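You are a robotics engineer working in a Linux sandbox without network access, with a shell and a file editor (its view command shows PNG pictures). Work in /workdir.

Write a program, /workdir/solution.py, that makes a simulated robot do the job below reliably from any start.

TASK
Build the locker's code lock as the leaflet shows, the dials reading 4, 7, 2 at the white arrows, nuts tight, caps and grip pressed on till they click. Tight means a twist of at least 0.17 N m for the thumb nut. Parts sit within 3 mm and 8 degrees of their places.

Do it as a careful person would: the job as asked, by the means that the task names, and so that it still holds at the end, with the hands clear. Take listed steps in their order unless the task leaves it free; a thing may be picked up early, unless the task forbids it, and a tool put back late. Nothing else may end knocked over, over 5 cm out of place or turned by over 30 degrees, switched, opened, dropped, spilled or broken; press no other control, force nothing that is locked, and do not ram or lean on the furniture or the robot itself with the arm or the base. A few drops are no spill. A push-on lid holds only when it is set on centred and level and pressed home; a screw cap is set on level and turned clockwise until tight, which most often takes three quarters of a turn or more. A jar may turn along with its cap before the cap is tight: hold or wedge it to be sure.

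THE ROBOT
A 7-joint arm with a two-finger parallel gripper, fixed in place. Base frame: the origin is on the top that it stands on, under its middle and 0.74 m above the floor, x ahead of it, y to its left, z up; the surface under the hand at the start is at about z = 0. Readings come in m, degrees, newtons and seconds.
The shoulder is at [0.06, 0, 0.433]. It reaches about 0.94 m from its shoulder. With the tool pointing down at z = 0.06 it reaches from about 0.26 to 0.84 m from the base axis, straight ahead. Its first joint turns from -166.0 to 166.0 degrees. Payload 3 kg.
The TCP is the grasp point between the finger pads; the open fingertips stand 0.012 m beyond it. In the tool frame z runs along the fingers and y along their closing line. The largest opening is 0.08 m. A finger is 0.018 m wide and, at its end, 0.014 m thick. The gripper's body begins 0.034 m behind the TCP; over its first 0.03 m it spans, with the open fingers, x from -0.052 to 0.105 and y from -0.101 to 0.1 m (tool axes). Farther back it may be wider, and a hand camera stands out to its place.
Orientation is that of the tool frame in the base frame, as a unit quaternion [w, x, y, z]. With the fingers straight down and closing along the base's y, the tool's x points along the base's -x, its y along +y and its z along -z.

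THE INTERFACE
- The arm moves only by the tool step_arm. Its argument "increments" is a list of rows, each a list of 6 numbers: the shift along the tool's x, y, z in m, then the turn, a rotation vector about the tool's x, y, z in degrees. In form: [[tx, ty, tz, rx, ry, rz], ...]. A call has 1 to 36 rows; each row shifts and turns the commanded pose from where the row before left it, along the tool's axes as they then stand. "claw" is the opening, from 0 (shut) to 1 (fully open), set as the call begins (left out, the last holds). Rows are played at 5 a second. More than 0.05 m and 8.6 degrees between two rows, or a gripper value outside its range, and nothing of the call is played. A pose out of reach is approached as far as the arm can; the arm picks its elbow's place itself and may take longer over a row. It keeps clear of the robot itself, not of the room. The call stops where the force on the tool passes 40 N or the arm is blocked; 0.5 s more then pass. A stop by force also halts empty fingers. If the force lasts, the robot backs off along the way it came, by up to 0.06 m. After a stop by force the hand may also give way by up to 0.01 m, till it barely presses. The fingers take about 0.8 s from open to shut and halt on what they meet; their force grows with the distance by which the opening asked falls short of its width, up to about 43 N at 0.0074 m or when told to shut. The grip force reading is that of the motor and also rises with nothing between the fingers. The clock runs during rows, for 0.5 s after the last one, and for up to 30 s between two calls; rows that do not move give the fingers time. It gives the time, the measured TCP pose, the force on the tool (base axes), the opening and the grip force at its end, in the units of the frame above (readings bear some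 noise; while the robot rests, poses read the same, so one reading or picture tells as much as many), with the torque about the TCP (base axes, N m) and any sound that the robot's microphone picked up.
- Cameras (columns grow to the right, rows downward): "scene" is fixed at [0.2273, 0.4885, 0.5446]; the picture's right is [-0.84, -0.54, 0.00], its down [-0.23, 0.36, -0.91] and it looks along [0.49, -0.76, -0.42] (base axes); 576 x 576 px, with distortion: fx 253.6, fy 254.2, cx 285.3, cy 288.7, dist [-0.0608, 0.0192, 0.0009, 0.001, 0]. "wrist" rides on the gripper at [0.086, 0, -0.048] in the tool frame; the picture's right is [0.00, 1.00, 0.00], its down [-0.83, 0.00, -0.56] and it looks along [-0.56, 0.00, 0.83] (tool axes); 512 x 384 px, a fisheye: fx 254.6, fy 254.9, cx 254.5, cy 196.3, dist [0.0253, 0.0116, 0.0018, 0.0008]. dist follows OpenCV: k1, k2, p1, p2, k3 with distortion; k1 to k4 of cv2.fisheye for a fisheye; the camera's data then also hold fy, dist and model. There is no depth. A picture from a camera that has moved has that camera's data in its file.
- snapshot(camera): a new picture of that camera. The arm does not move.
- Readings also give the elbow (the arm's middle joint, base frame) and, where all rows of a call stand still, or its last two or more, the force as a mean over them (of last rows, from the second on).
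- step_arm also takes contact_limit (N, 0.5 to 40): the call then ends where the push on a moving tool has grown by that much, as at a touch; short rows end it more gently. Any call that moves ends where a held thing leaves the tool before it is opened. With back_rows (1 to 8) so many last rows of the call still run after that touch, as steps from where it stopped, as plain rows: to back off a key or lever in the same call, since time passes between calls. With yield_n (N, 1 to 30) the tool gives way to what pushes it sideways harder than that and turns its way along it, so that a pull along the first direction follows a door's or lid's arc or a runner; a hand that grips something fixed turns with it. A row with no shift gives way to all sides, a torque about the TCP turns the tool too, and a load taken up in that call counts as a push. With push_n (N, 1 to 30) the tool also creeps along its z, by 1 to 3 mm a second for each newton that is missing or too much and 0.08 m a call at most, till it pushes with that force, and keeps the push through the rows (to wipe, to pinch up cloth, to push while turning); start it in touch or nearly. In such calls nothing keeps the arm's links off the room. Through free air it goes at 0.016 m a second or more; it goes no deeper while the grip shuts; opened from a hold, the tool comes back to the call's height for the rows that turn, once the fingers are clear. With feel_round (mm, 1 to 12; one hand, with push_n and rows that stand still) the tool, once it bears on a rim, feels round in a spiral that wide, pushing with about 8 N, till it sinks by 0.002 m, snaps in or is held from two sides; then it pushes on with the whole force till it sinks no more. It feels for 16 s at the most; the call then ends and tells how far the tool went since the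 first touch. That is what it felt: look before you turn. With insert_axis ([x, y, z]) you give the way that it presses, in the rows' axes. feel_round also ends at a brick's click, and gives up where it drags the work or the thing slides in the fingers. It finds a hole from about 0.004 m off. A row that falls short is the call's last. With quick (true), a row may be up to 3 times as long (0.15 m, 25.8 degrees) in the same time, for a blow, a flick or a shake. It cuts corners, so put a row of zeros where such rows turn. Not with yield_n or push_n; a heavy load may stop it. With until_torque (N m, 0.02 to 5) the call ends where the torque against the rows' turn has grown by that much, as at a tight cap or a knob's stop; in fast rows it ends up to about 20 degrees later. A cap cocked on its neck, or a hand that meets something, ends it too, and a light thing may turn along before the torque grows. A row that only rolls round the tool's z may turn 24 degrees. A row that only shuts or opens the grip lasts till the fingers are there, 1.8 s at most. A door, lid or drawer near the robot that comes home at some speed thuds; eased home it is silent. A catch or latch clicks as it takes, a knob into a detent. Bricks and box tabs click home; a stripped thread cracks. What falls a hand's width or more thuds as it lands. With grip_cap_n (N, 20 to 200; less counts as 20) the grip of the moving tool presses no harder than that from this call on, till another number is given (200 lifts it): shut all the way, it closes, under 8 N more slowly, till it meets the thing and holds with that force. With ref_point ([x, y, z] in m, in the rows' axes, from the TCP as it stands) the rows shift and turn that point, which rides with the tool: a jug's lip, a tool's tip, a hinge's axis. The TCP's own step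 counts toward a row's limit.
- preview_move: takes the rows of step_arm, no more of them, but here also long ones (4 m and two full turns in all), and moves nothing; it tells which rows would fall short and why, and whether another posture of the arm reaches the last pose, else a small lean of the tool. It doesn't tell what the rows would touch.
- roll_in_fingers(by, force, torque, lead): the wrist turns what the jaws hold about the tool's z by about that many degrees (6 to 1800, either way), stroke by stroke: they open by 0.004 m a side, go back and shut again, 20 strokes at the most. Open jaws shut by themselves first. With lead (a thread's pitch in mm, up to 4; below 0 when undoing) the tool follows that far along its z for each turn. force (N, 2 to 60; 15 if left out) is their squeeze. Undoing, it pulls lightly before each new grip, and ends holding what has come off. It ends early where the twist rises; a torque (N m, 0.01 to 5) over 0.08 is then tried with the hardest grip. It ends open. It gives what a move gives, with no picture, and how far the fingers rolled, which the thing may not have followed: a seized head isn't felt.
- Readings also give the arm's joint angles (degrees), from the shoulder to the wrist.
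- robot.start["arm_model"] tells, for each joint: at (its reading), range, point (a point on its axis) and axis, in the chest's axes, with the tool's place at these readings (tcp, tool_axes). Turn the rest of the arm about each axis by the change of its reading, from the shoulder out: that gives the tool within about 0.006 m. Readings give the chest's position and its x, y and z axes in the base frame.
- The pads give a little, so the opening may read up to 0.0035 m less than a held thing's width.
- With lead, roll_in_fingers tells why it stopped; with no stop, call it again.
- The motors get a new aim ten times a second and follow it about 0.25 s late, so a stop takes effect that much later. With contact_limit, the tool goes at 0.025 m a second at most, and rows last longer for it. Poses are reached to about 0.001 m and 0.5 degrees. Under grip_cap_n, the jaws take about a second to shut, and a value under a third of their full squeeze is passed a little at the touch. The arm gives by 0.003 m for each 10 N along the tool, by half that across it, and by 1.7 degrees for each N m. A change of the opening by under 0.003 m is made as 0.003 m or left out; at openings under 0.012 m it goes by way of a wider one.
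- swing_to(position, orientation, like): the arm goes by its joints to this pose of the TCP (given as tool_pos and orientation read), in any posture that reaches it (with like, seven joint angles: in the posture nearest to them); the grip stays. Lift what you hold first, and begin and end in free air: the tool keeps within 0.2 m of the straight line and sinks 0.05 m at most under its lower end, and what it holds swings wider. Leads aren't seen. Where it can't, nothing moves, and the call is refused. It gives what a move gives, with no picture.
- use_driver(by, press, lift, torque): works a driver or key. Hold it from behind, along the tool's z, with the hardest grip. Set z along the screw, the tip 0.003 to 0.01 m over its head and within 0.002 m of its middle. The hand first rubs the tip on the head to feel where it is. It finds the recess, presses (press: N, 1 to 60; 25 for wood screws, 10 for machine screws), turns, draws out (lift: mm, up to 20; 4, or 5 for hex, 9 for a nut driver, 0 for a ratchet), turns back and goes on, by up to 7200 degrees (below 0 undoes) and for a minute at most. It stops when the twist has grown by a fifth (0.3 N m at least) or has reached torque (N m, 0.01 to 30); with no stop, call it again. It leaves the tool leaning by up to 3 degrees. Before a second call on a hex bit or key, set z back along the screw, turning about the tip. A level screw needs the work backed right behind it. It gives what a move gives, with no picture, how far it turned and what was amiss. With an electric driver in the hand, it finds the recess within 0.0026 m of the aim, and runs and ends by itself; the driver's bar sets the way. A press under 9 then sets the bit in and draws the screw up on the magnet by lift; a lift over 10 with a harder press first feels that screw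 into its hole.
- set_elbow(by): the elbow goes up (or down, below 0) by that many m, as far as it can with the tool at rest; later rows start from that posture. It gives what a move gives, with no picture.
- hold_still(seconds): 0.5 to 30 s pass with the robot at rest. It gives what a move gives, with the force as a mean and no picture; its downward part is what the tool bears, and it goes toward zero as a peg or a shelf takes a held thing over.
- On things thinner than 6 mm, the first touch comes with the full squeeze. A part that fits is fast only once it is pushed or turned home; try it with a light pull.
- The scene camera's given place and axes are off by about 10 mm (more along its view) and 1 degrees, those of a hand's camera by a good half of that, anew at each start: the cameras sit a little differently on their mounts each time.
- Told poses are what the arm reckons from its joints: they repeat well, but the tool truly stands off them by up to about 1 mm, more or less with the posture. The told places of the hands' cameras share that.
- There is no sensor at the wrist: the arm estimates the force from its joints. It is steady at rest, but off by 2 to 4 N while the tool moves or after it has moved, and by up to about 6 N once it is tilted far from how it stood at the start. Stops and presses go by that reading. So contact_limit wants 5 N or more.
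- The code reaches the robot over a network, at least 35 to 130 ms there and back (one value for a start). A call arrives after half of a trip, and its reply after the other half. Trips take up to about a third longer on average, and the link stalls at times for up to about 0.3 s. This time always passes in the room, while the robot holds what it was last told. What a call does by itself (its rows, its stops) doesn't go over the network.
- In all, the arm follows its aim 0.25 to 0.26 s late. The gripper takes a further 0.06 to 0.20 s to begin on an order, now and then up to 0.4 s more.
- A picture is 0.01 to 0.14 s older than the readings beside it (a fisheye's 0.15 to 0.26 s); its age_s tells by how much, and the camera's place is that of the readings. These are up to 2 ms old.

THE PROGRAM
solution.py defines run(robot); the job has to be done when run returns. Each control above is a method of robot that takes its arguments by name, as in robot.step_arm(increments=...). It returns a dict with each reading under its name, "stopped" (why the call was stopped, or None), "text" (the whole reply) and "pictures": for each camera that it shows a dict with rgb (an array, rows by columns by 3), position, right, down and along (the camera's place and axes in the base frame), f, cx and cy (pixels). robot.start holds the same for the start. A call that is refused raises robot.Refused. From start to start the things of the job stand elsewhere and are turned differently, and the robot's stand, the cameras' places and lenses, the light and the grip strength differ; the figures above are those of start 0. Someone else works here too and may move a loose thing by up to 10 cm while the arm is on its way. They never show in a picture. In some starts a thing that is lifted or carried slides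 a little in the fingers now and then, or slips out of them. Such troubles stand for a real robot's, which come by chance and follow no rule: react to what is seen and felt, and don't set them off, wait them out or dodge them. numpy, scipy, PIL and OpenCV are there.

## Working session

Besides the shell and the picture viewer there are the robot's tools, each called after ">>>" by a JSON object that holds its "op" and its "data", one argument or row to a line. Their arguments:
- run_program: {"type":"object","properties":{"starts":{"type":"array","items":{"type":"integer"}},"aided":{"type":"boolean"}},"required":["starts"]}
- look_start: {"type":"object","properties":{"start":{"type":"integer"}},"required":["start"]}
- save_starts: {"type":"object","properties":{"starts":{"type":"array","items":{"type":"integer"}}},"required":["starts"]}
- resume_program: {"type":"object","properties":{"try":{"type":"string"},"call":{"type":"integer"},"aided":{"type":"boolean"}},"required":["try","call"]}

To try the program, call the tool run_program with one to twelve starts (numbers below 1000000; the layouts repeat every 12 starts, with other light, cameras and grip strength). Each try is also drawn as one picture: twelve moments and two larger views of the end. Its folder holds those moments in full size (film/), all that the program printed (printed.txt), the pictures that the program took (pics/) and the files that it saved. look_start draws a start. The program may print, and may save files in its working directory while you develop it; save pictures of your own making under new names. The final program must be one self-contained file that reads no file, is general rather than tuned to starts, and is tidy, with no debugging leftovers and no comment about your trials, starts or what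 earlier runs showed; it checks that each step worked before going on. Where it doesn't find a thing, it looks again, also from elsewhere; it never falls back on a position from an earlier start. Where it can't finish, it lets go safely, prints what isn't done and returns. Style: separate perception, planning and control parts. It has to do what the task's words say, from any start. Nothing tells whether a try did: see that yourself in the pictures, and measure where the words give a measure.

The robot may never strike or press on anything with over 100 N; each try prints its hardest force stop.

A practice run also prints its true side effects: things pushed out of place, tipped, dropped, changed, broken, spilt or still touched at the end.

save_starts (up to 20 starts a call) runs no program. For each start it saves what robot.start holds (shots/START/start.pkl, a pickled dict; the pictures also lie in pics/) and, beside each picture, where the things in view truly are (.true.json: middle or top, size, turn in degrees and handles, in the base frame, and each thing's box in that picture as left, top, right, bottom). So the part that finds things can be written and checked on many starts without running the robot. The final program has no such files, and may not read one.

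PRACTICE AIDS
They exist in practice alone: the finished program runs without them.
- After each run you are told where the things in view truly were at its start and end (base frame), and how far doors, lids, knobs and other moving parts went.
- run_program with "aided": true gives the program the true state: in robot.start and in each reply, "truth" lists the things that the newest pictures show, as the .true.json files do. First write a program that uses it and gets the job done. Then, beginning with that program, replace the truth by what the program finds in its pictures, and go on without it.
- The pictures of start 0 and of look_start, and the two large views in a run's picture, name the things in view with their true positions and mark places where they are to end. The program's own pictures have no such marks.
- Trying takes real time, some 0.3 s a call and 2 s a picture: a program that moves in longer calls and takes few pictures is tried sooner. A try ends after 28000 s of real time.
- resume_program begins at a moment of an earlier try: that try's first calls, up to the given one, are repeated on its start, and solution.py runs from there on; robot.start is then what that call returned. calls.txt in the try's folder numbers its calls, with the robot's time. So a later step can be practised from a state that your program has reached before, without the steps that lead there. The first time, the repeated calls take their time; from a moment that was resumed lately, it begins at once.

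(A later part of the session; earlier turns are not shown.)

```bash
cd /workdir; cat src/a_geometry.py src/b_models.py
```

```text
"""Builds the locker's code lock as its leaflet shows.

Lengths are in mm and angles in degrees; a pose is a 4 x 4 matrix. The door's frame has its
origin under the door's middle, on the work board, x along the row of dials and -y towards
the bolt's tongue. A part's frame has its origin in the middle of its underside.
"""
import contextlib
import copy
import functools
import itertools

import cv2
import numpy as np
from scipy.spatial.transform import Rotation

CODE = (4, 7, 2)


class Setback(Exception):
    """Something did not go as planned."""


class DoorMoved(Setback):
    """The door is not where it was last seen."""


# ============================================================================ geometry

inverse = np.linalg.inv
length = np.linalg.norm


def shift(x=0.0, y=0.0, z=0.0):
    pose = np.eye(4)
    pose[:3, 3] = x, y, z
    return pose


def turn(x=0.0, y=0.0, z=0.0):
    pose = np.eye(4)
    pose[:3, :3] = cv2.Rodrigues(np.radians([x, y, z]).astype(float))[0]
    return pose


def twist(values):
    """The pose for a shift followed by a rotation vector."""
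    return shift(*values[:3]) @ turn(*values[3:])


def untwist(pose):
    return np.r_[pose[:3, 3], Rotation.from_matrix(pose[:3, :3]).as_rotvec(degrees=True)]


def carry(pose, points):
    return np.asarray(points, float) @ pose[:3, :3].T + pose[:3, 3]


def wrap(angle, period=360.0):
    return (angle + period / 2) % period - period / 2


def yaw_of(pose):
    return np.degrees(np.arctan2(pose[1, 0], pose[0, 0]))


def tilt_of(pose):
    return np.degrees(np.arccos(np.clip(pose[2, 2], -1, 1)))


def levelled(pose):
    return shift(*pose[:3, 3]) @ turn(z=yaw_of(pose))


def at_height(pose, height):
    return shift(z=height - pose[2, 3]) @ pose


def circle(radius, z=0.0, count=24, start=0.0, end=360.0):
    angles = np.radians(start + (end - start) * (np.arange(count) + 0.5) / count)
    return np.c_[radius * np.cos(angles), radius * np.sin(angles), np.full(count, z)]


def grid(x0, x1, y0, y1, step, z=0.0):
    return np.array([(x, y, z) for x in np.arange(x0, x1 + 1e-6, step) for y in np.arange(y0, y1 + 1e-6, step)])


def rectangle(x0, x1, y0, y1):
    return [(x0, y0), (x1, y0), (x1, y1), (x0, y1), (x0, y0)]


def best_first(rated):
    """The items of pairs of merit and item, by falling merit, without those of endless demerit."""
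    return [item for merit, item in sorted(rated, key=lambda pair: -pair[0]) if np.isfinite(merit)]


class Shape:
    """A rigid thing: the edges that show in pictures, and the solids that hide and hit."""

    def __init__(self, spacing=1.2):
        self.spacing = spacing
        self.points = np.zeros((0, 3))
        self.tangents = np.zeros((0, 3))
        self.faces = np.zeros((0, 2, 3))
        self.sharp = np.zeros(0, bool)
        self.blocks = []
        self.barrels = []

    def _add(self, points, tangents, one_face, other_face, sharp):
        faces = np.stack([np.broadcast_to(face, points.shape) for face in (one_face, other_face)], 1)
        self.points = np.vstack([self.points, points])
        self.tangents = np.vstack([self.tangents, np.broadcast_to(tangents, points.shape)])
        self.faces = np.vstack([self.faces, faces])
        self.sharp = np.r_[self.sharp, [sharp] * len(points)]

    def _between(self, start, end):
        start, end = np.array(start, float), np.array(end, float)
        span = length(end - start)
        count = max(1, round(span / self.spacing))
        margin = min(0.8 / span, 0.3)
        along = margin + (1 - 2 * margin) * (np.arange(count)[:, None] + 0.5) / count
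        return start + (end - start) * along, (end - start) / span

    def line(self, corners, face):
        """Edges in a face whose outward normal is given."""
        for start, end in zip(corners[:-1], corners[1:]):
            self._add(*self._between(start, end), face, face, True)
        return self

    def outline(self, corners, z, bottom=None, sharp=True):
        """The edges of a level face, anticlockwise, and the foot of the walls under it."""
        for start, end in zip(corners[:-1], corners[1:]):
            points, tangent = self._between((*start, z), (*end, z))
            wall = (tangent[1], -tangent[0], 0)
            self._add(points, tangent, wall, (0, 0, 1), sharp)
            if bottom is not None:
                self._add(points + (0, 0, bottom - z), tangent, wall, (0, 0, -1), False)
        return self

    def ring(self, radius, z, at=(0, 0), slopes=((0, 1), (0, 1)), sharp=True, arc=(0, 360)):
        """A circular edge; slopes are the normals (outward, upward) of its two faces."""
        count = max(12, round(np.radians(arc[1] - arc[0]) * radius / self.spacing))
        outward = circle(1, 0, count, *arc)
        faces = [outward * out + (0, 0, up) for out, up in slopes]
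        self._add(outward * radius + (*at, z), np.cross((0, 0, 1), outward), *faces, sharp)
        return self

    def barrel(self, radius, bottom, top, chamfer=0.0, at=(0, 0), arc=(0, 360)):
        """An upright cylinder with a chamfered top."""
        self.barrels.append((*at, radius, bottom, top - chamfer))
        self.ring(radius, bottom, at, ((1, 0), (0, -1)), False, arc)
        if chamfer:
            self.ring(radius, top - chamfer, at, ((1, 0), (1, 1)), False, arc)
            return self.ring(radius - chamfer, top, at, ((1, 1), (0, 1)), False, arc)
        return self.ring(radius, top, at, ((1, 0), (0, 1)), True, arc)

    def button(self, radius, height, chamfer):
        """An upright cylinder that is chamfered at both ends."""
        self.barrels.append((0, 0, radius, chamfer, height - chamfer))
        for z, up in ((0, -1), (height, 1)):
            self.ring(radius, z - up * chamfer, slopes=((1, 0), (1, up)), sharp=False)
            self.ring(radius - chamfer, z, slopes=((1, up), (0, up)), sharp=False)
        return self

    def disc(self, radius, bottom, top, face_radius):
        """An upright cylinder whose upper face stands out clearly from its side."""
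        self.barrels.append((0, 0, radius, bottom, top - 0.5))
        self.ring(radius, bottom, slopes=((1, 0), (0, -1)), sharp=False)
        return self.ring(face_radius, top, slopes=((1, 0), (0, 1)))

    def block(self, x0, x1, y0, y1, z0, z1):
        self.blocks.append((np.array([x0, y0, z0], float), np.array([x1, y1, z1], float)))
        return self

    def edges(self, eye):
        """Points and directions of the edges that show from the eye."""
        facing = np.einsum('nfk,nk->nf', self.faces, eye - self.points) > 0
        shown = np.where(self.sharp, facing.any(1), facing[:, 0] != facing[:, 1])
        points, tangents = [self.points[shown]], [self.tangents[shown]]
        for x, y, radius, bottom, top in self.barrels:
            distance = np.hypot(eye[0] - x, eye[1] - y)
            if distance < 2 * radius:
                continue
            for side in (-1, 1):
                angle = np.arctan2(eye[1] - y, eye[0] - x) + side * np.arccos(radius / distance)
                foot = x + radius * np.cos(angle), y + radius * np.sin(angle)
                line, tangent = self._between((*foot, bottom), (*foot, top))
                points.append(line)
                tangents.append(np.broadcast_to(tangent, line.shape))
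        points, tangents = np.vstack(points), np.vstack(tangents)
        seen = ~self.hides(eye, points, -0.3)
        return points[seen], tangents[seen]

    def hides(self, eye, points, grow):
        """Which points lie behind the solids, grown by a margin, as seen from the eye."""
        rays = eye - points
        rays = np.where(np.abs(rays) < 1e-9, 1e-9, rays)
        hidden = np.zeros(len(points), bool)
        for low, high in self.blocks:
            one, other = (low - grow - points) / rays, (high + grow - points) / rays
            enter, leave = np.minimum(one, other).max(1), np.maximum(one, other).min(1)
            hidden |= np.maximum(enter, 0) < np.minimum(leave, 1)
        for x, y, radius, bottom, top in self.barrels:
            offsets = points[:, :2] - (x, y)
            a = (rays[:, :2] ** 2).sum(1)
            b = (offsets * rays[:, :2]).sum(1)
            root = np.sqrt(np.maximum(b * b - a * ((offsets ** 2).sum(1) - (radius + grow) ** 2), 0))
            one, other = (bottom - grow - points[:, 2]) / rays[:, 2], (top + grow - points[:, 2]) / rays[:, 2]
            enter = np.maximum((-b - root) / a, np.minimum(one, other))
            leave = np.minimum((-b + root) / a, np.maximum(one, other))
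            hidden |= np.maximum(enter, 0) < np.minimum(leave, 1)
        return hidden

    def distance(self, points):
        """How far each point lies outside the solids (below zero: inside)."""
        nearest = np.full(len(points), np.inf)
        beyond = [np.maximum(low - points, points - high) for low, high in self.blocks]
        for x, y, radius, bottom, top in self.barrels:
            beyond.append(np.c_[np.hypot(points[:, 0] - x, points[:, 1] - y) - radius,
                                np.maximum(bottom - points[:, 2], points[:, 2] - top)])
        for gaps in beyond:
            nearest = np.minimum(nearest, length(np.maximum(gaps, 0), axis=1) + np.minimum(gaps.max(1), 0))
        return nearest

    def tops(self, spacing):
        """Points along the upper edges of the solids, and more thinly over their upper faces."""
        def steps(low, high, step):
            return np.linspace(low, high, 1 + int(np.ceil((high - low) / step)))

        points = [circle(radius * share, top, max(8, int(6 * radius * share / spacing))) + (x, y, 0)
                  for x, y, radius, _, top in self.barrels for share in (1.0, 0.5)]
        for (x0, y0, _), (x1, y1, top) in self.blocks:
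            for xs, ys in ((steps(x0, x1, spacing), (y0, y1)), ((x0, x1), steps(y0, y1, spacing)),
                           (steps(x0, x1, 3 * spacing), steps(y0, y1, 3 * spacing))):
                points.append(list(itertools.product(xs, ys, [top])))
        return np.vstack(points)

    def corners(self):
        return np.array([corner for low, high in self.blocks for corner in itertools.product(*zip(low, high))])


# ============================================================================ the things

CASE_FLOOR, CASE_TOP, COVER_TOP, STUD_TOP, HUB_TOP, PIN_TOP = 17.0, 29.5, 37.5, 49.0, 50.0, 60.0
PINS = [(-50.0, 2.0), (0.0, 2.0), (50.0, 2.0)]
STUDS = [(-96.0, -7.0), (96.0, -7.0)]
POST = (25.0, 8.7)
POST_TOP, POST_SHOULDER = 33.0, 22.5
BOARD, BOARD_TOP = (-420.0, 420.0, -135.0, 195.0), 12.0
WHOLE_BOARD = np.array(BOARD) + (-20, 20, -20, 20)
GROUND = Shape().block(*BOARD, -BOARD_TOP, 0).block(-2000, 2000, -2000, 2000, -100, -BOARD_TOP)
FINGER_TIP, FINGER_HALF_WIDTH, FULL_OPENING = 12.0, 9.0, 80.0


def door_shape():
    shape = Shape(3.0).block(-129, 129, -74, 74, 0, 13.5)
    shape.outline(rectangle(-129.8, 129.8, -74.7, 74.7), 12.6, bottom=0, sharp=False)
    shape.outline(rectangle(-45, 45, 41, 59), 14.3)
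    shape.outline([(-13, -37), (-13, -34), (-84, -34), (-84, 20), (84, 20), (84, -34), (13, -34),
                   (13, -37), (108, -37), (108, 23), (-108, 23), (-108, -37), (-13, -37)], CASE_TOP)
    shape.line([(x, y, CASE_FLOOR) for x, y in rectangle(-84, 84, -34, 20)[1:]], (0, 0, 1))
    shape.block(-108, 108, -37, 23, 13.5, CASE_FLOOR)
    for wall in ((-108, -13, -37, -34), (13, 108, -37, -34), (-108, 108, 20, 23),
                 (-108, -84, -37, 23), (84, 108, -37, 23)):
        shape.block(*wall, CASE_FLOOR, CASE_TOP)
    for pin in PINS:
        shape.barrel(3, CASE_FLOOR, PIN_TOP, 1, pin)
    for stud in STUDS:
        shape.barrel(3, CASE_TOP, STUD_TOP, 1, stud)
    return shape


def bolt_shape():
    shape = Shape(1.6).block(-66, 66, 3.7, 13.7, 0, 9).block(-12, 12, -24, 3.7, 0, 9)
    shape.outline([(-12, 3.7), (-12, -24), (12, -24), (12, 3.7), (66, 3.7), (66, 13.7), (-66, 13.7),
                   (-66, 3.7), (-12, 3.7)], 9, bottom=0)
    for x, _ in PINS:
        shape.block(x - 3, x + 3, 13.7, 23.6, 0, 7)
        shape.outline([(x + 3, 14.5), (x + 3, 23.6), (x - 3, 23.6), (x - 3, 14.5)], 7)
    return shape.barrel(5, 9, POST_SHOULDER, 0, POST).barrel(3.5, POST_SHOULDER, POST_TOP, 1, POST)


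def wheel_shape():
    shape = Shape().barrel(17, 0, 7, arc=(-75, 255)).barrel(7, 7, 33, 0.8).ring(3.25, 33)
    shape.outline([(-4.1, -16.5), (-4.1, -10), (4.1, -10), (4.1, -16.5)], 7)
    return shape.block(-1.2, 1.2, -9.1, 9.1, 7, 31)


def cover_shape():
    shape = Shape(2.2).block(-108, 108, -29, 29, 0, 8)
    shape.outline(rectangle(-108, 108, -29, 29), 8, bottom=0).outline(rectangle(19, 31, -26, -11), 8)
    for x, _ in PINS:
        shape.ring(10, 8, (x, 10))
        shape.outline([(x - 4.8, -23.2), (x + 4.8, -23.2), (x, -11.8), (x - 4.8, -23.2)], 8)
    for x, _ in STUDS:
        shape.ring(3.4, 8, (x, 1))
    return shape


def dial_shape():
    shape = Shape().disc(21, 0.4, 11.8, 20.8)
    for digit in range(10):
        slot = carry(turn(z=36 * digit), [(x, y, 11.8) for x, y in ((-1.6, -7.3), (-1.6, -9.9), (1.6, -9.9), (1.6, -7.3))])
        shape.line(slot, (0, 0, 1))
    return shape


def batten_shape(places, height):
    shape = Shape()
    for x in places:
        shape.block(x - 6.5, x + 6.5, -35, 37, 0, height)
    return shape


def finger_shape(opening):
    """The fingers in the tool's frame, with the edges of the pads that face the camera."""
    shape = Shape()
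    for side in (-1, 1):
        inner, back, outer = (side * (opening / 2 + depth) for depth in (0.0, 9.3, 14.3))
        shape.line([(9, inner, 9.4), (9, outer, 9.4), (9, outer, -6)], (1, 0, 0))
        shape.line([(9, back, 8), (9, back, -6)], (1, 0, 0))
        for near, far, top, bottom in ((0, 14, -8.5, 9.1), (9, 20, -16, -8), (12, 26, -36, -16)):
            shape.block(-9, 8.8, *sorted((side * (opening / 2 + near), side * (opening / 2 + far))), top, bottom)
    return shape


def hand_shape(opening):
    """The room that the hand takes up, in the tool's frame."""
    shape = Shape()
    for side in (-1, 1):
        for near, far, top, bottom in ((0, 14.5, -6, FINGER_TIP), (3, 21, -14, -6), (8, 29, -34, -14)):
            shape.block(-FINGER_HALF_WIDTH, FINGER_HALF_WIDTH,
                        *sorted((side * (opening / 2 + near), side * (opening / 2 + far))), top, bottom)
    shape.block(-20, 20, -95, 95, -42, -34).block(-24, 24, -101, 101, -60, -42).block(-32, 32, -103, 103, -100, -60)
    shape.block(-53, -30, -20, 20, -88, -45).block(72, 112, -15, 15, -85, -38).block(30, 80, -8, 8, -112, -65)
    return shape.barrel(55, -260, -100)


class Kind:
    """One kind of thing.

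    It is found by its level face at the height face, lying at one of the heights rests, when
    the share least of its edges shows and its lightness, redness and blueness lie within tints.
    The jaws close across width, on one of the places grasp_at, with their tips at the height
    tips and the hand at one of the headings and leans. A part without headings is round; it
    stands proud of its seat till it is made fast. A small part lies on its side with the tilt
    lying and is then taken at the height waist of its axis. A long one may fall with one of the
    rolls and is then taken by one of the pinches: a width, a place and the axis along which the
    jaws close. Either rocks upright from the tilt poise.
    """

    def __init__(self, name, shape, face, least=0.5, tints=(), rests=(0.0,), width=0.0, tips=0.0,
                 grasp_at=((0, 0),), headings=(), leans=(0,), proud=0.0, lying=90.0, waist=None,
                 rolls=(), pinches=(), poise=4.0):
        self.name, self.shape, self.face, self.least, self.tints, self.rests = name, shape, face, least, tints, rests
        self.width, self.tips, self.grasp_at, self.headings, self.leans = width, tips, grasp_at, headings, leans
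        self.proud, self.lying, self.waist, self.poise = proud, lying, waist or face / 2, poise
        self.rolls, self.pinches = rolls, pinches
        self.round = not headings
        self.lowest_tips = min(tips, 2.5) if self.round else tips
        self.tops = shape.tops(4.0)
        self.foot = self.tops * (1, 1, 0)
        self.hull = np.vstack([self.tops, self.foot])
        self.height = self.tops[:, 2].max()
        self.radius = length(self.tops[:, :2], axis=1).max()
        self.long = self.radius > 50
        cells = grid(-self.radius, self.radius, -self.radius, self.radius, 6.0 if self.long else 2.0, face)
        self.swatch = cells[shape.distance(cells - (0, 0, face - 3.5)) < -2]
        cells = np.vstack([self.swatch * (1, 1, 0) + (0, 0, z) for z in np.arange(3.5, self.height, 4.0)])
        self.core = cells[shape.distance(cells) < -2]


DOOR = Kind('door', door_shape(), face=13.5)
COVER = Kind('cover', cover_shape(), face=8, least=0.7, tints=((0, 1.1), (0.7, 1.15), (0.85, 1.5)), rests=(8.0, 0.0),
             width=58, tips=0.8, grasp_at=((0, 0), (-20, 0), (20, 0)), headings=(0, 180), leans=(0, 8, 16),
             rolls=range(-30, 31, 10), pinches=[(58, (x, 0, 4), 1) for x in range(-75, 76, 25)])
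BOLT = Kind('bolt', bolt_shape(), face=9, least=0.58, tints=((0.3, 2.4), (0.5, 1.15), (0.9, 1.8)), rests=(6.0, 0.0),
            width=10, tips=13.7, grasp_at=(POST,), headings=range(0, 360, 15), leans=(0, 8, 16),
            rolls=range(-160, 181, 20), poise=50,
            pinches=[(10, (*POST, 18), 0), (10, (*POST, 18), 1), (24, (0, -12, 4.5), 0), (10, (-25, 8.7, 4.5), 1)])
DIAL = Kind('dial', dial_shape(), face=11.8, least=0.55, tints=((0.7, 2.0), (0.86, 1.06), (1.0, 1.3)),
            width=42, tips=1.5, headings=range(0, 360, 6), poise=55)
WHEEL = Kind('wheel', wheel_shape(), face=7, least=0.52, tints=((0.25, 1.5), (0.85, 1.6), (0.0, 0.92)),
             width=14, tips=16, headings=(75, 90, 105, 255, 270, 285), lying=111, waist=24, poise=48)
NUT = Kind('thumb nut', Shape().disc(12, 1, 13, 11.2).ring(3.15, 13), face=13, least=0.52,
           tints=((0.4, 2.4), (0.5, 1.15), (0.9, 1.8)), width=24, tips=1.5, proud=7.2, poise=45)
CAP = Kind('cap', Shape().button(10.05, 12.8, 1.3), face=12.8, least=0.7,
           tints=((0, 0.85), (0.88, 1.12), (0.98, 1.3)), width=20, tips=2.0, proud=2.0, poise=40)
GRIP = Kind('grip', Shape().button(7.8, 17.0, 1.3), face=17.0, least=0.72,
            tints=((0.3, 1.3), (1.15, 9.0), (0.92, 1.4)), width=16, tips=9.7, proud=2.0, poise=26)
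KINDS = (COVER, BOLT, WHEEL, DIAL, NUT, CAP, GRIP)
# The mark on one end of a part: rings that cross it, their percentage on it, its contrast, and the end (1 is the top).
MARKS = {DIAL: ((13, 15.5, 18), 12, 0.83, 1), NUT: ((3.6, 7.5), 25, 0.66, -1),
         CAP: ((1, 5.2), 25, 0.7, -1), GRIP: ((1, 5.2), 25, 0.7, -1)}
BATTENS = {BOLT: Kind('battens', batten_shape((-55, 0, 55), 6), face=6),
           COVER: Kind('battens', batten_shape((-75, 75), 8), face=8)}


def grounded(kind, pose, height):
    """The pose raised or lowered till the part's lowest point is at the height."""
    return shift(z=height - carry(pose, kind.hull)[:, 2].min()) @ pose


def flipped(kind, pose):
    """The pose in which a part takes up the same room the other way up."""
    return pose @ shift(z=kind.face) @ turn(y=180)


class Part:
    """A thing of a kind and its pose in the base frame."""

    def __init__(self, kind, pose):
        self.kind, self.pose = kind, pose

    @property
    def place(self):
        return self.pose[:3, 3]

    @property
    def middle(self):
        return carry(self.pose, (0, 0, self.kind.height / 2))

    @property
    def tops(self):
        """Points on the part that the hand may meet from above."""
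        return carry(self.pose, self.kind.tops if tilt_of(self.pose) < 45 else self.kind.hull)

    def overlaps(self, other):
        """Whether the two things take up the same ground."""
        for one, two in ((self, other), (other, self)):
            points = carry(inverse(one.pose) @ two.pose, two.kind.swatch) * (1, 1, 0) + (0, 0, 3)
            if (one.kind.shape.distance(points) < -1).mean() > 0.1:
                return True
        return False


class Step:
    """A step of the leaflet: a part of a kind goes to its seat on the door, entering at a height."""

    def __init__(self, name, kind, seat, entry):
        self.name, self.kind, self.seat = name, kind, seat
        self.rise = entry - seat[2, 3]

    def fulfilled(self, error):
        """Whether a part that is shifted and turned from its seat by so much sits in its place."""
        return length(error[:2]) < 2.8 and error[2] < (3.0 if self.kind is GRIP else 1.5) and abs(error[5]) < 6

    def askew(self, error):
        """Whether a part with that error is seated, but should be set straighter for the steps to come."""
        if length(error[:3]) > 3.5 or abs(error[5]) > 15:
            return False
        if self.kind is BOLT:
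            return error[1] + 0.9 * abs(error[5]) > 2.2
        return self.kind in (WHEEL, DIAL) and abs(error[5]) > 3.5


BOLT_SEAT = shift(0, -35, CASE_FLOOR)
SIDES = ('left', 'middle', 'right')
STEPS = [
    Step('the bolt', BOLT, BOLT_SEAT, CASE_TOP),
    *(Step(f'the {side} wheel', WHEEL, shift(*pin, CASE_FLOOR), PIN_TOP) for side, pin in zip(SIDES, PINS)),
    Step('the cover', COVER, shift(0, -8, CASE_TOP), HUB_TOP),
    *(Step(f'the {side} nut', NUT, shift(*stud, COVER_TOP), STUD_TOP) for side, stud in zip(SIDES[::2], STUDS)),
    *(Step(f'the {side} dial', DIAL, shift(*pin, COVER_TOP) @ turn(z=-36 * digit), HUB_TOP)
      for side, pin, digit in zip(SIDES, PINS, CODE)),
    *(Step(f'the {side} cap', CAP, shift(*pin, HUB_TOP + 0.5), PIN_TOP) for side, pin in zip(SIDES, PINS)),
    Step('the grip', GRIP, BOLT_SEAT @ shift(*POST, POST_SHOULDER + 0.5), CASE_FLOOR + POST_TOP),
]
```

```bash
cd /workdir; sed -n 1,330p src/c_perception.py
```

```text
# ============================================================================ perception

class Picture:
    """A picture, its lens, and the pose of its camera in the base frame."""

    def __init__(self, data, opening=None):
        self.data = data
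        self.opening = opening
        self.told = shift(*(1000 * np.array(data['position'])))
        self.told[:3, :3] = Rotation.from_matrix(np.c_[data['right'], data['down'], data['along']]).as_matrix()
        self.pose = self.told
        self.tool = None
        self.image = cv2.GaussianBlur(np.float32(data['rgb']), (0, 0), 0.7)
        steps = length(self.image[:, 1:] - self.image[:, :-1], axis=2)
        self.grain = max(float(np.median(steps)), 1.0)
        self.open = np.ones(self.image.shape[:2], np.uint8)

    def without_edges_of(self, things):
        """A copy in which the edges of the things, each a shape and its pose, are closed to searches."""
        picture = copy.copy(self)
        picture.open = self.open.copy()
        for shape, pose in things:
            points, tangents = shape.edges(carry(inverse(pose), self.eye))
            ends = np.stack([self.pixels(carry(pose, points + side * shape.spacing * tangents)) for side in (-0.5, 0.5)], 1)
            cv2.polylines(picture.open, np.int32(ends.round()), False, 0, 3)
        return picture

    def project(self, points):
        """Pixels of points that are given in the camera's frame."""
        data, k = self.data, self.data['dist']
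        x, y, z = np.moveaxis(points, -1, 0)
        if data['model'] == 'fisheye':
            across = np.maximum(np.hypot(x, y), 1e-9)
            angle = np.arctan2(across, z)
            scale = angle * np.polyval([*k[::-1], 1], angle ** 2) / across
            u, v = x * scale, y * scale
        else:
            x, y = x / np.maximum(z, 1e-3), y / np.maximum(z, 1e-3)
            r2 = np.minimum(x * x + y * y, 9)
            scale = np.polyval([k[4], k[1], k[0], 1], r2)
            u = x * scale + 2 * k[2] * x * y + k[3] * (r2 + 2 * x * x)
            v = y * scale + 2 * k[3] * x * y + k[2] * (r2 + 2 * y * y)
        return np.stack([data['f'] * u + data['cx'], data['fy'] * v + data['cy']], -1)

    def pixels(self, points):
        """Pixels of points that are given in the base frame."""
        return self.project(carry(inverse(self.pose), points))

    def covers(self, pixels):
        rows, columns = self.image.shape[:2]
        u, v = np.moveaxis(pixels, -1, 0)
        inside = (u > 3) & (u < columns - 4) & (v > 3) & (v < rows - 4)
        if self.data['model'] == 'fisheye':
            inside &= (np.hypot(u - columns / 2, v - rows / 2) < 0.54 * columns) & (v < 0.93 * rows)
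        return inside

    def sample(self, pixels):
        pixels = np.clip(pixels, -9, 9999).astype(np.float32)
        return cv2.remap(self.image, pixels[..., 0], pixels[..., 1], cv2.INTER_CUBIC, borderMode=cv2.BORDER_REPLICATE)

    def shows(self, points):
        """Which points of the base frame lie in the picture, clear of the fingers."""
        shown = self.covers(self.pixels(points))
        if self.tool is not None:
            in_tool = inverse(self.tool)
            shown &= ~finger_shape(self.opening).hides(carry(in_tool, self.eye), carry(in_tool, points), 1.5)
        return shown

    def colours(self, points):
        """The colours at those points of the base frame that show."""
        points = points[self.shows(points)]
        return self.sample(self.pixels(points)[None])[0] if len(points) else np.zeros((0, 3))

    def plan(self, frame, box, step):
        """The picture laid onto a box in the frame's x, y plane, and where that is valid."""
        x, y = np.meshgrid(np.arange(box[0], box[1], step), np.arange(box[2], box[3], step))
        points = carry(frame, np.stack([x, y, np.zeros_like(x)], -1))
        pixels = np.float32(self.pixels(points))
        valid = cv2.remap(self.open, pixels[..., 0], pixels[..., 1], cv2.INTER_NEAREST) > 0
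        return self.sample(pixels), valid & self.shows(points.reshape(-1, 3)).reshape(x.shape)

    def edge_near(self, pixels, normals, window):
        """How far along its normal the likeliest edge lies from each pixel, and how clear it is."""
        offsets = np.arange(-window - 0.75, window + 0.76, 0.25)
        probes = pixels[:, None] + offsets[None, :, None] * normals[:, None]
        sideways = np.c_[-normals[:, 1], normals[:, 0]][:, None]
        profile = sum(self.sample(probes + side * sideways) for side in (-1, 0, 1)) / 3
        slope = length(profile[:, 4:] - profile[:, :-4], axis=2)
        offsets = offsets[3:-3]
        before, middle, after = slope[:, :-2], slope[:, 1:-1], slope[:, 2:]
        merit = np.where((middle >= before) & (middle > after), np.sqrt(middle), 0) * np.exp(-(offsets / window) ** 2)
        best = np.arange(len(pixels)), merit.argmax(1)
        bend = np.minimum(before[best] - 2 * middle[best] + after[best], -1e-6)
        offset = offsets[best[1]] + 0.25 * np.clip(0.5 * (before[best] - after[best]) / bend, -1, 1)
        clarity = np.clip((middle[best] / self.grain - 1.2) / 3, 0, 1)
        return offset, np.where(merit[best] > 0, clarity, 0)

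    @property
    def eye(self):
        return self.pose[:3, 3]


class Sighting:
    """A shape in a picture; placing gives its pose in the camera's frame for the unknowns."""

    def __init__(self, picture, shape, placing, screens=()):
        self.picture, self.shape, self.placing = picture, shape, placing
        self.screens = [(other, inverse(pose) @ picture.pose) for other, pose in screens]

    def match(self, unknowns, window):
        """Pairs the shape's visible edge points with the edges in the picture."""
        pose = self.placing(unknowns)
        points, tangents = self.shape.edges(inverse(pose)[:3, 3])
        in_camera = carry(pose, points)
        pixels = self.picture.project(in_camera)
        along = self.picture.project(carry(pose, points + 0.1 * tangents)) - pixels
        seen = self.picture.covers(pixels) & (length(along, axis=1) > 0.01)
        for other, camera in self.screens:
            seen &= ~other.hides(camera[:3, 3], carry(camera, in_camera), 0.6)
        self.points = points[seen]
        self.normals = np.c_[-along[seen, 1], along[seen, 0]] / length(along[seen], axis=1)[:, None]
        offsets, self.clarity = np.zeros((2, 0))
        if seen.any():
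            offsets, self.clarity = self.picture.edge_near(pixels[seen], self.normals, window)
        self.found = pixels[seen] + offsets[:, None] * self.normals

    def misses(self, unknowns):
        pixels = self.picture.project(carry(self.placing(unknowns), self.points))
        return ((pixels - self.found) * self.normals).sum(1)

    def quality(self, unknowns):
        """The share of the visible edges that the picture bears out."""
        self.match(unknowns, 2.0)
        return float((self.clarity * np.exp(-self.misses(unknowns) ** 2 / 1.2)).sum() / max(len(self.points), 25))


def align(sightings, spreads, windows):
    """The unknowns, expected near zero within their spreads, that lay the shapes on their edges."""
    spreads = np.array(spreads, float)
    unknowns = np.zeros(len(spreads))
    for window in windows:
        for sighting in sightings:
            sighting.match(unknowns, window)

        def misses(values):
            return np.concatenate([sighting.misses(values) for sighting in sightings])

        now = misses(unknowns)
        slopes = np.stack([(misses(unknowns + nudge) - now) * 1e3 for nudge in np.eye(len(spreads)) * 1e-3], 1)
        trust = np.concatenate([sighting.clarity for sighting in sightings])
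        step = np.zeros(len(spreads))
        for _ in range(8):
            weights = trust / (1 + ((now + slopes @ step) / max(0.45, window / 4)) ** 2)
            step = np.linalg.solve(slopes.T @ (slopes * weights[:, None]) + np.diag(spreads ** -2),
                                   -slopes.T @ (weights * now) - unknowns / spreads ** 2)
        unknowns = unknowns + step
    return unknowns


def finger_screen(picture):
    return [(finger_shape(picture.opening), picture.tool)]


def refine(pictures, shape, pose, spreads, windows=(4, 3, 2, 1.5, 1.5), screens=(), pivot=None):
    """A shape's pose fitted to wrist pictures, and the fit's quality; spreads go with the axes of the pivot's frame."""
    pivot = pose if pivot is None else pivot
    in_pivot = inverse(pivot) @ pose
    sightings = [Sighting(picture, shape, lambda values, seen=inverse(picture.pose) @ pivot: seen @ twist(values) @ in_pivot,
                          finger_screen(picture) + list(screens)) for picture in pictures]
    unknowns = align(sightings, spreads, windows)
    return pivot @ twist(unknowns) @ in_pivot, np.mean([sighting.quality(unknowns) for sighting in sightings])


def correlate(image, kernel):
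    return cv2.filter2D(image, -1, np.float32(kernel), borderType=cv2.BORDER_CONSTANT)


def peaks(scores, count, spacing, least):
    """Rows and columns of the highest scores that stand apart."""
    scores = scores.copy()
    for _ in range(count):
        row, column = np.unravel_index(scores.argmax(), scores.shape)
        if scores[row, column] < least:
            return
        yield row, column
        cv2.circle(scores, (int(column), int(row)), int(spacing), -1.0, -1)


def edge_directions(image, grain):
    """For each pixel, a vector at twice the angle across its edge, the longer the clearer the edge is."""
    dx, dy = (cv2.Sobel(image, -1, *order, scale=1 / 8) for order in ((1, 0), (0, 1)))
    steepness = (dx * dx + dy * dy).sum(2) + (2.0 * grain) ** 2
    return np.dstack([(dx * dx - dy * dy).sum(2), 2 * (dx * dy).sum(2)]) / steepness[..., None]


def search_outlines(picture, outlines, frame, box, step, count):
    """Where in the frame's plane flat outlines match the picture's edges.

    An outline is a pose, which is returned shifted to each place found, with points and tangents in the plane.
    """
    reach = int(max(length(points[:, :2], axis=1).max() for _, points, _ in outlines) / step) + 2
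    image, valid = picture.plan(frame, np.array(box) + reach * step * np.array([-1, 1, -1, 1]), step)
    fields = np.moveaxis(edge_directions(cv2.GaussianBlur(image, (0, 0), 0.7), picture.grain), -1, 0) * valid
    scores = []
    for _, points, tangents in outlines:
        cells = tuple(np.rint(points[:, 1::-1] / step).astype(int).T + reach)
        doubled = 2 * np.arctan2(tangents[:, 0], -tangents[:, 1])
        score = 0
        for field, weights in zip(fields, (np.cos(doubled), np.sin(doubled))):
            kernel = np.zeros((2 * reach + 1,) * 2)
            np.add.at(kernel, cells, weights / len(points))
            score = score + correlate(field, kernel)[reach:-reach, reach:-reach]
        scores.append(score)
    scores = np.array(scores)
    return [frame @ shift(box[0] + column * step, box[2] + row * step) @ outlines[scores[:, row, column].argmax()][0]
            for row, column in peaks(scores.max(0), count, 10 / step, 0.15)]


def unhidden(picture, points, screens):
    """Which points show in the picture, clear of the fingers and the screens."""
    shown = picture.shows(points)
    for shape, pose in screens:
        shown &= ~shape.hides(carry(inverse(pose), picture.eye), carry(inverse(pose), points), 0.5)
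    return shown


def bare_board(picture, board, screens):
    """Points of the work board that show in the picture."""
    points = carry(board, grid(BOARD[0] + 8, BOARD[1], BOARD[2] + 8, BOARD[3], 15))
    return points[unhidden(picture, points, screens)]


def in_view(picture, part, screens):
    """Whether the part shows nearly whole, and from near and high enough to be judged."""
    sight = picture.eye - part.place
    shown = unhidden(picture, carry(part.pose, part.kind.swatch), screens).mean()
    return length(sight) < 380 and sight[2] > 0.66 * length(sight) and shown > 0.85


def coloured_right(picture, part, ground):
    """Whether the part's face has its kind's colour, set against the board's points nearby."""
    apart = length(ground - part.place, axis=1)
    nearby = ground[np.argsort(np.where(apart > min(part.kind.radius, 40) + 8, apart, np.inf))[:80]]
    probes = part.kind.swatch if tilt_of(part.pose) < 15 else part.kind.core
    face, board = picture.colours(carry(part.pose, probes)), picture.colours(nearby)
    if min(len(face), len(board)) < 10:
        return False
    red, green, blue = (np.median(face, 0) + 1) / (np.median(board, 0) + 1)
    tint = (red + green + blue) / 3, red / green, blue / green
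    return all(low <= value <= high for value, (low, high) in zip(tint, part.kind.tints))


def shows_bore(picture, part):
    """Whether the middle of the part's face is much darker than the rest."""
    bore, face = (picture.sample(picture.pixels(carry(part.pose, circle(radius, part.kind.face)))[None])
                  for radius in (1.2, 7.5))
    return bore.mean() < 0.6 * np.median(face)


def looks_right(picture, part, ground):
    return coloured_right(picture, part, ground) and (part.kind is not NUT or shows_bore(picture, part))


def fit_part(picture, part, screens, spreads=(3, 3, 0.05, 0.01, 0.01)):
    """A part's pose fitted to the picture and the fit's quality; a doubtful fit is begun again nearby."""
    spreads = (*spreads, 3 if part.kind.long else 0.001)
    scale = picture.data['f'] / length(picture.eye - part.place)
    windows = (1.5 + 2.5 * scale, 1.5 + 1.5 * scale, 1.5 + 0.7 * scale, 1.5, 1.5)
    pose, quality = refine([picture], part.kind.shape, part.pose, spreads, windows, screens)
    if 0.36 < quality < part.kind.least + 0.12:
        fits = [refine([picture], part.kind.shape, shift(*offset) @ pose, spreads, windows[2:], screens)
                for offset in circle(2.2, 0, 5)]
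        return max((pose, quality), *fits, key=lambda fit: fit[1])
    return pose, quality


def fit_standing(picture, part, screens, board):
    """A part's pose and the fit's quality in a slanted picture, which tells its height; a long part may lie on battens or not."""
    poses = [part.pose] + [at_height(part.pose, board[2, 3] + rest) for rest in part.kind.rests if part.kind.long]
    return max((fit_part(picture, Part(part.kind, pose), screens, (0.25, 0.25, 2, 0.01, 0.01)) for pose in poses),
               key=lambda fit: fit[1])


def fit_bolt(picture, bolt, screens):
    """The pose of the bolt in the open case; where that is unclear, the pose given."""
    pose, quality = refine([picture], BOLT.shape, bolt, (1, 1, 0.05, 0.01, 0.01, 1), screens=screens)
    return pose if quality > BOLT.least else bolt


def fit_post(picture, bolt, screens):
    """The pose of the bolt under the cover, by the top of its post; where that is unclear, the pose given."""
    post = Shape(0.6).barrel(3.5, POST_SHOULDER, POST_TOP, 1, POST)
    pose, quality = max((refine([picture], post, bolt @ shift(y=slide), (1, 1.5, 0.01, 0.001, 0.001, 0.001), screens=screens)
                         for slide in (-2, 0, 2)), key=lambda fit: fit[1])
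    return pose if quality > 0.45 and length(pose[:3, 3] - bolt[:3, 3]) < 4 else bolt


def fit_held(picture, kind, held):
    """A part's pose in the tool's frame and the fit's quality. It may have sunk between the pads or, seldom, swung."""
    pads = picture.tool @ shift(z=6)
    gripped = inverse(pads) @ picture.tool @ held

    def best(depths, swings):
        spreads = (0.12, 0.15, 2 if any(depths) else 0.15, 0.1, 3 if any(swings) else 0.2, 0.001 if kind.round else 1)
        return max((refine([picture], kind.shape, pads @ shift(z=depth) @ turn(y=swing) @ gripped, spreads, pivot=pads)
                    for depth in depths for swing in swings), key=lambda fit: fit[1])

    pose, quality = best([0], [0])
    for swings, enough in (([0], 0.9), ([0, -10, 10], kind.least)):
        if quality < enough:
            pose, quality = max((pose, quality), best(range(0, 16, 3), swings), key=lambda fit: fit[1] + 0.08 * (fit[0] is pose))
    return inverse(picture.tool) @ pose, quality


def guess_long(picture, kind, level, box):
    """Poses on a level at which the outline of a long part's face matches the picture, in any turn."""
    edges = (abs(kind.shape.points[:, 2] - kind.face) < 1) & (abs(kind.shape.tangents[:, 2]) < 0.1)
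    poses = [turn(z=yaw) @ shift(z=-kind.face) for yaw in range(0, 360, 4)]
    outlines = [(pose, carry(pose, kind.shape.points[edges]), kind.shape.tangents[edges] @ pose[:3, :3].T) for pose in poses]
    return search_outlines(picture, outlines, level @ shift(z=kind.face), box, 3.0, 4)


def guess_small(picture, kind, level, box, attitudes=(np.eye(4),)):
    """Poses on a level at which a small part matches the picture, sought tile by tile as it looks there."""
    def outline(pose, eye):
        points, tangents = kind.shape.edges(carry(inverse(pose), eye))
        starts, ends = (eye + (ray - eye) * (eye[2] / (eye[2] - ray[:, 2:]))
                        for ray in (carry(pose, points), carry(pose, points + 0.1 * tangents)))
        return pose, starts, ends - starts
```

```bash
cd /workdir; sed -n 330,621p src/c_perception.py
```

```text
    plane = level @ shift(z=kind.face)
    tile = 0.3 * carry(inverse(plane), picture.eye)[2]
    poses = []
    for middle in grid(box[0] + tile / 2, box[1] + tile / 2, box[2] + tile / 2, box[3] + tile / 2, tile):
        eye = carry(inverse(plane), picture.eye) - middle
        if length(eye[:2]) < 1.3 * eye[2] and picture.shows(carry(plane, middle + circle(tile / 2, 0, 4))).any():
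            poses += search_outlines(picture, [outline(shift(z=-kind.face) @ attitude, eye) for attitude in attitudes],
                                     plane @ shift(*middle), tile * np.array([-0.5, 0.5, -0.5, 0.5]), 1.2, 3)
    return poses


def spot_parts(picture, board, box, screens, known):
    """The parts that stand upright in a box of the board's frame; the known ones are tried first."""
    ground, found = bare_board(picture, board, screens), []

    def likely(part):
        x, y, _ = carry(inverse(board), part.place)
        return (box[0] < x < box[1] and box[2] < y < box[3] and in_view(picture, part, screens)
                and not any(map(part.overlaps, found)))

    for group in ((COVER, BOLT, WHEEL, DIAL), (NUT, CAP, GRIP)):
        guesses = [Part(kind, pose) for kind in group for rest in kind.rests
                   for pose in (guess_long if kind.long else guess_small)(picture, kind, board @ shift(z=rest), box)]
        guesses = [part for part in guesses if likely(part) and coloured_right(picture, part, ground)]
        fits = [(part, *fit_part(picture, Part(DIAL, read_dial(picture, part)[0]) if part.kind is DIAL else part, screens))
                for part in (*known, *guesses) if part.kind in group]
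        for guess, pose, quality in sorted(fits, key=lambda fit: -fit[2] - 0.05 * (fit[0] in known)):
            part = Part(guess.kind, pose)
            if quality > part.kind.least and (likely(part) or guess in known and not any(map(part.overlaps, found))):
                if guess in known and quality > 0.8 or looks_right(picture, part, ground):
                    found.append(part)
    return found


def fallen_attitudes(kind):
    """Poses on a level in which a small part may lie after a fall."""
    turns = [np.eye(4)] + [turn(z=yaw) @ turn(y=tilt) for tilt, step in ((35, 45), (kind.lying, 20))
                           for yaw in range(0, 360, step)]
    return [grounded(kind, pose @ shift(z=-kind.height / 2), 0) for pose in turns]


def edge_support(picture, field, shape, pose, offsets):
    """How well a picture's field of edge directions bears out a shape, for each offset from its pose."""
    points, tangents = (values[::4] for values in shape.edges(carry(inverse(pose), picture.eye)))
    along = picture.pixels(carry(pose, points + 0.1 * tangents)) - picture.pixels(carry(pose, points))
    doubled = 2 * np.arctan2(along[:, 0], -along[:, 1])
    pixels = np.float32(picture.pixels(carry(pose, points) + offsets[:, None]))
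    seen = cv2.remap(field, pixels[..., 0], pixels[..., 1], cv2.INTER_LINEAR)
    return (seen * np.c_[np.cos(doubled), np.sin(doubled)]).sum(2).mean(1)


def guess_tumbled(pictures, kind, board, box, screens):
    """Poses of a long part, rolled and tipped anyhow, that go with the edges which the screens don't explain.

    Each line of the right length in the first picture is tried as the part's spine, near and far.
    """
    first, *_ = pictures = [picture.without_edges_of(screens) for picture in pictures]
    fields = [cv2.GaussianBlur(edge_directions(picture.image, picture.grain) * picture.open[..., None], (0, 0), 1.0)
              for picture in pictures]
    spine = kind.hull[abs(kind.hull[:, 0]) > 0.9 * kind.radius].mean(0)
    rated = []
    for seed in (pose for level in (5, 35) for pose in guess_long(first, kind, board @ shift(z=level), box)):
        place, along = carry(seed, spine), seed[:3, 0]
        sight = (first.eye - place) / (first.eye - place)[2]
        across = np.cross(along, sight) / length(np.cross(along, sight))
        offsets = np.array(list(itertools.product(range(-20, 21, 5), range(-12, 13, 4), (-2, 0, 2)))) @ [sight, along, across]
        for tip, yaw, roll in itertools.product(range(-24, 25, 8), (0, 180), kind.rolls):
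            pose = shift(*place) @ turn(*across * tip) @ turn(z=yaw_of(seed) + yaw) @ turn(x=roll) @ shift(*-spine)
            support = sum(edge_support(*view, kind.shape, pose, offsets) for view in zip(pictures, fields))
            rated.append((support.max(), shift(*offsets[support.argmax()]) @ pose))
    return best_first(rated)[:40]


def fit_fallen(pictures, part, screens):
    """A part fitted to the pictures with all its freedom, and the fit's quality."""
    windows = (9, 7, 5, 4, 3, 2, 1.5) if part.kind.long else (5, 4, 3, 2, 1.5)
    pose, quality = refine(pictures, part.kind.shape, part.pose, (4, 4, 3, 10, 10, 10), windows, screens, shift(*part.middle))
    return Part(part.kind, pose), quality


def rests_on(part, solids, slack):
    """Whether the part touches one of the solids, each a shape and its pose, without sinking into them."""
    def gaps(points):
        return np.min([shape.distance(carry(inverse(pose) @ part.pose, points)) for shape, pose in solids], 0)

    return gaps(part.kind.hull).min() < 3 + slack and (gaps(part.kind.core) < -slack).mean() < 0.2


def spot_fallen(pictures, kind, board, box, screens, others, hints):
    """A part of a kind that lies anyhow, on or beside the others, as hinted or in a box of the board's frame; or None."""
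    first, attitudes = pictures[0], [] if kind.long else fallen_attitudes(kind)
    ground = bare_board(first, board, screens)
    solids = [(GROUND, board)] + [(other.kind.shape, other.pose) for other in others]

    def likely(part, slack):
        return (unhidden(first, carry(part.pose, kind.swatch), screens).mean() > 0.4
                and coloured_right(first, part, ground) and rests_on(part, solids, slack))

    def ranked(parts, slack):
        fits = [fit_fallen(pictures, part, screens) for part in parts if likely(part, 7)]
        return sorted((fit for fit in fits if likely(fit[0], slack)), key=lambda fit: -fit[1])

    def along_sight(part):
        sight = first.eye - part.middle
        return [Part(kind, shift(*sight * lift / sight[2]) @ part.pose) for lift in (-8, -4, 0, 4, 8)]

    def turned(part):
        return [Part(kind, shift(*part.middle - Part(kind, pose).middle) @ pose) for pose in attitudes]

    if kind.long:
        poses = guess_tumbled(pictures, kind, board, box, screens)
    else:
        poses = [pose for level in np.arange(-BOARD_TOP, PIN_TOP + 1, 12)
                 for pose in guess_small(first, kind, board @ shift(z=level), box, attitudes)]
    fits = ranked([*hints, *(Part(kind, pose) for pose in poses)], 4)
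    for count, variants in ((10, along_sight), (1, turned), (3, along_sight)):
        fits = ranked([part for part, _ in fits[:4]] + [other for part, _ in fits[:count] for other in variants(part)], 1.5)
    return fits[0][0] if fits and fits[0][1] > max(0.6, kind.least) else None


def upside_down(pictures, part):
    """Whether a dial's digits, a nut's countersink or the bore of a cap or the grip show at the wrong end."""
    if part.kind not in MARKS:
        return False
    (radii, share, contrast, marked_end), doubt = MARKS[part.kind], 0.0
    for picture, (end, pose) in itertools.product(pictures, ((1, part.pose), (-1, flipped(part.kind, part.pose)))):
        sight = carry(inverse(pose), picture.eye) - (0, 0, part.kind.face)
        if sight[2] > 0.25 * length(sight):
            dark, light = np.percentile(face_rings(picture, Part(part.kind, pose), radii)[1].mean(2), (share, 75))
            doubt += end * marked_end * (dark / light - contrast)
    return doubt > 0


def stands_upright(picture, part, screens):
    """Whether a close look from above bears out that the part stands on its foot."""
    crisp = part.kind not in (CAP, GRIP) or fit_part(picture, part, screens)[1] > part.kind.least + 0.06
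    return crisp and not upside_down([picture], part)


def spot_door(picture, box):
    """The likeliest pose of the door in a box of the base frame, by its teal plate, with a score."""
    step, reach = 4.0, 44
    image, valid = picture.plan(shift(z=28), box, step)
    red, green, blue = np.moveaxis(image, -1, 0)
    teal = np.float32(np.clip(((green + blue) / 2 - red) / (image.mean(2) + 10) * 4 - 0.4, 0, 1) * valid)
    x, y = np.meshgrid(*[np.arange(-reach, reach + 1) * step] * 2)
    best = (-1.0, None)
    for yaw in range(0, 360, 5):
        u, v, _ = np.moveaxis(carry(turn(z=-yaw), np.stack([x, y, 0 * x], -1)), -1, 0)
        plate, around = (abs(u) < 130) & (abs(v) < 75), (abs(u) < 150) & (abs(v) < 95)
        grey = ((abs(u) < 108) & (abs(v + 7) < 30)) | ((abs(u) < 45) & (abs(v - 50) < 9))
        areas = plate & ~grey, grey, around & ~plate
        scores = correlate(teal, sum(weight * area / area.sum() for weight, area in zip((1, -0.4, -0.8), areas)))
        row, column = np.unravel_index(scores.argmax(), scores.shape)
        if scores[row, column] > best[0]:
            best = scores[row, column], shift(box[0] + column * step, box[2] + row * step, BOARD_TOP) @ turn(z=yaw)
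    return best[1], float(best[0])


def calibrate(pictures, door, mount):
    """The door's pose and the camera's pose in the tool's frame, from views of door and fingers.

    The door is held at the height given until the fingers have been found.
    """
    def mount_at(values):
        return mount @ twist(values[:6])

    def door_at(values):
        return door @ twist([*values[6:9], 0, 0, values[9]])

    for windows, with_fingers, height_spread in (((14, 11, 9, 7, 5, 4, 3), False, 0.01), ((9, 7, 6, 5, 4, 3), True, 0.05),
                                                 ((3, 2, 1.5, 1.5), True, 5)):
        doors, fingers = [], []
        for picture in pictures:
            picture.pose = picture.tool @ mount
            doors.append(Sighting(picture, DOOR.shape,
                                  lambda values, tool=picture.tool: inverse(tool @ mount_at(values)) @ door_at(values),
                                  finger_screen(picture)))
            fingers.append(Sighting(picture, finger_shape(picture.opening), lambda values: inverse(mount_at(values))))
        unknowns = align(doors + fingers * with_fingers, [5, 5, 5, 1, 1, 1, 10, 10, height_spread, 3], windows)
        quality = min(np.median([sighting.quality(unknowns) for sighting in group]) for group in (doors, fingers))
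        door, mount = door_at(unknowns), mount_at(unknowns)
    return door, mount, quality


@functools.cache
def dial_face(step):
    """A drawing of the dial's digits, ink as one, as seen from above with y along the rows."""
    size = int(44 / step)
    face = np.zeros((size, size), np.float32)
    for digit in range(10):
        glyph = np.zeros((90, 80), np.uint8)
        cv2.putText(glyph, str(digit), (10, 75), cv2.FONT_HERSHEY_SIMPLEX, 2.6, 255, 9)
        left, top, width, height = cv2.boundingRect(glyph)
        scale = 7.7 / height
        to_dial = turn(z=36 * digit) @ shift(y=-15.6) @ np.diag([scale * 0.92, -scale, 1, 1])
        to_face = shift(22 / step, 22 / step) @ np.diag([1 / step, 1 / step, 1, 1]) @ to_dial
        warp = (to_face @ shift(-left - width / 2, -top - height / 2))[:2, [0, 1, 3]]
        face += cv2.warpAffine(cv2.GaussianBlur(np.float32(glyph) / 255, (0, 0), 4), warp, (size, size))
    return face


def best_turn(seen, shown, model):
    """The turn that lays rings of a model on the rings seen, and by how much it beats any other."""
    seen = (seen - ((seen * shown).sum(1) / np.maximum(shown.sum(1), 1))[:, None]) * shown
    model = model - model.mean(1, keepdims=True)
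    scores = np.fft.irfft(np.fft.rfft(seen) * np.conj(np.fft.rfft(model))).sum(0)
    scores /= length(seen) * length(model) * np.sqrt(shown.mean()) + 1e-6
    best = int(scores.argmax())
    return best, scores[best] - scores[abs(wrap(np.arange(360) - best)) > 25].max()


def face_rings(picture, part, radii, screens=()):
    """Rings of points on a part's face, a degree apart, their colours, and which of them show."""
    rings = np.stack([circle(radius, part.kind.face, 360) for radius in radii])
    points = carry(part.pose, rings)
    shown = unhidden(picture, points.reshape(-1, 3), screens).reshape(rings.shape[:2])
    return rings, picture.sample(picture.pixels(points)), shown


def read_dial(picture, part):
    """The dial's pose turned to match its digits, and by how much that beats any other reading."""
    step = 0.25
    rings, colours, shown = face_rings(picture, part, np.arange(11.5, 20, 0.5))
    cells = np.float32((rings + 22) / step)
    model = cv2.remap(dial_face(step), cells[..., 0], cells[..., 1], cv2.INTER_LINEAR)
    light = colours.mean(2)
    nearby = cv2.blur(np.tile(light * shown, 3), (45, 99)) / (cv2.blur(np.tile(1.0 * shown, 3), (45, 99)) + 1e-6)
    yaw, margin = best_turn(1 - light / np.maximum(nearby[:, 360:720], 1), shown, model)
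    return part.pose @ turn(z=yaw), margin


def find_notch(picture, part):
    """The wheel's pose turned to match its notch, and by how much that beats any other turn."""
    hub = Shape().barrel(8, 8, WHEEL.height), part.pose
    rings, colours, shown = face_rings(picture, part, np.arange(11.5, 15.6, 0.5), [hub])
    yellow = np.log(np.maximum(colours[..., :2].mean(2) - colours[..., 2], 0) + 0.15 * colours.mean())
    metal = 1.0 * ((abs(rings[..., 0]) > 4.1) | (rings[..., 1] > 0))
    seen, model = (np.roll(ring, -3, 1) - np.roll(ring, 3, 1) for ring in (yellow, metal))
    yaw, margin = best_turn(seen, shown, model)
    return part.pose @ turn(z=yaw), margin


def orient(picture, part, screens):
    """The pose of a wheel or dial that is seen from above, with its turn, or None if that isn't sure."""
    read, least = (read_dial, 0.06) if part.kind is DIAL else (find_notch, 0.15)
    rough, _ = read(picture, part)
    pose, margin = read(picture, Part(part.kind, fit_part(picture, Part(part.kind, rough), screens)[0]))
    return pose if margin > least else None


def locate_door(picture, box, screens=()):
    """The door's pose in a wrist picture, sought in a box of the base frame, or None."""
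    rough, _ = spot_door(picture, box)
    fits = [refine([picture], DOOR.shape, rough @ turn(z=yaw), (15, 15, 3, 0.5, 0.5, 4), (9, 7, 5, 4, 3, 2, 1.5),
                   [(shape, rough @ turn(z=yaw) @ seat) for shape, seat in screens]) for yaw in (0, 180)]
    pose, quality = max(fits, key=lambda fit: fit[1])
    return shift(*pose[:2, 3], BOARD_TOP) @ turn(z=yaw_of(pose)) if quality > 0.6 else None


class Eyes:
    """Takes pictures, and puts right what the robot tells of its hand camera's place."""

    def __init__(self, robot):
        self.robot = robot
        self.mounts = []
        self.correction = np.eye(4)

    def overview(self):
        return Picture(self.robot.snapshot(camera='scene')['pictures']['scene'])

    def look(self, tool, opening):
        picture = Picture(self.robot.snapshot(camera='wrist')['pictures']['wrist'], opening)
        self.mounts.append(inverse(tool) @ picture.told)
        picture.tool = picture.told @ inverse(np.mean(self.mounts, 0))
        picture.pose = picture.told @ self.correction
        return picture

    def calibrate(self, pictures, door):
        """Finds the camera's true place from views of the door. Returns the door's pose, or None."""
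        told = np.mean(self.mounts, 0)
        for picture in pictures:
            picture.tool = picture.told @ inverse(told)
        for lift in (0, 5, -5, 10, -10):
            pose, mount, quality = calibrate(pictures, shift(z=lift) @ door, told)
            if quality > 0.68:
                self.correction = inverse(told) @ mount
                return pose
        return None
```

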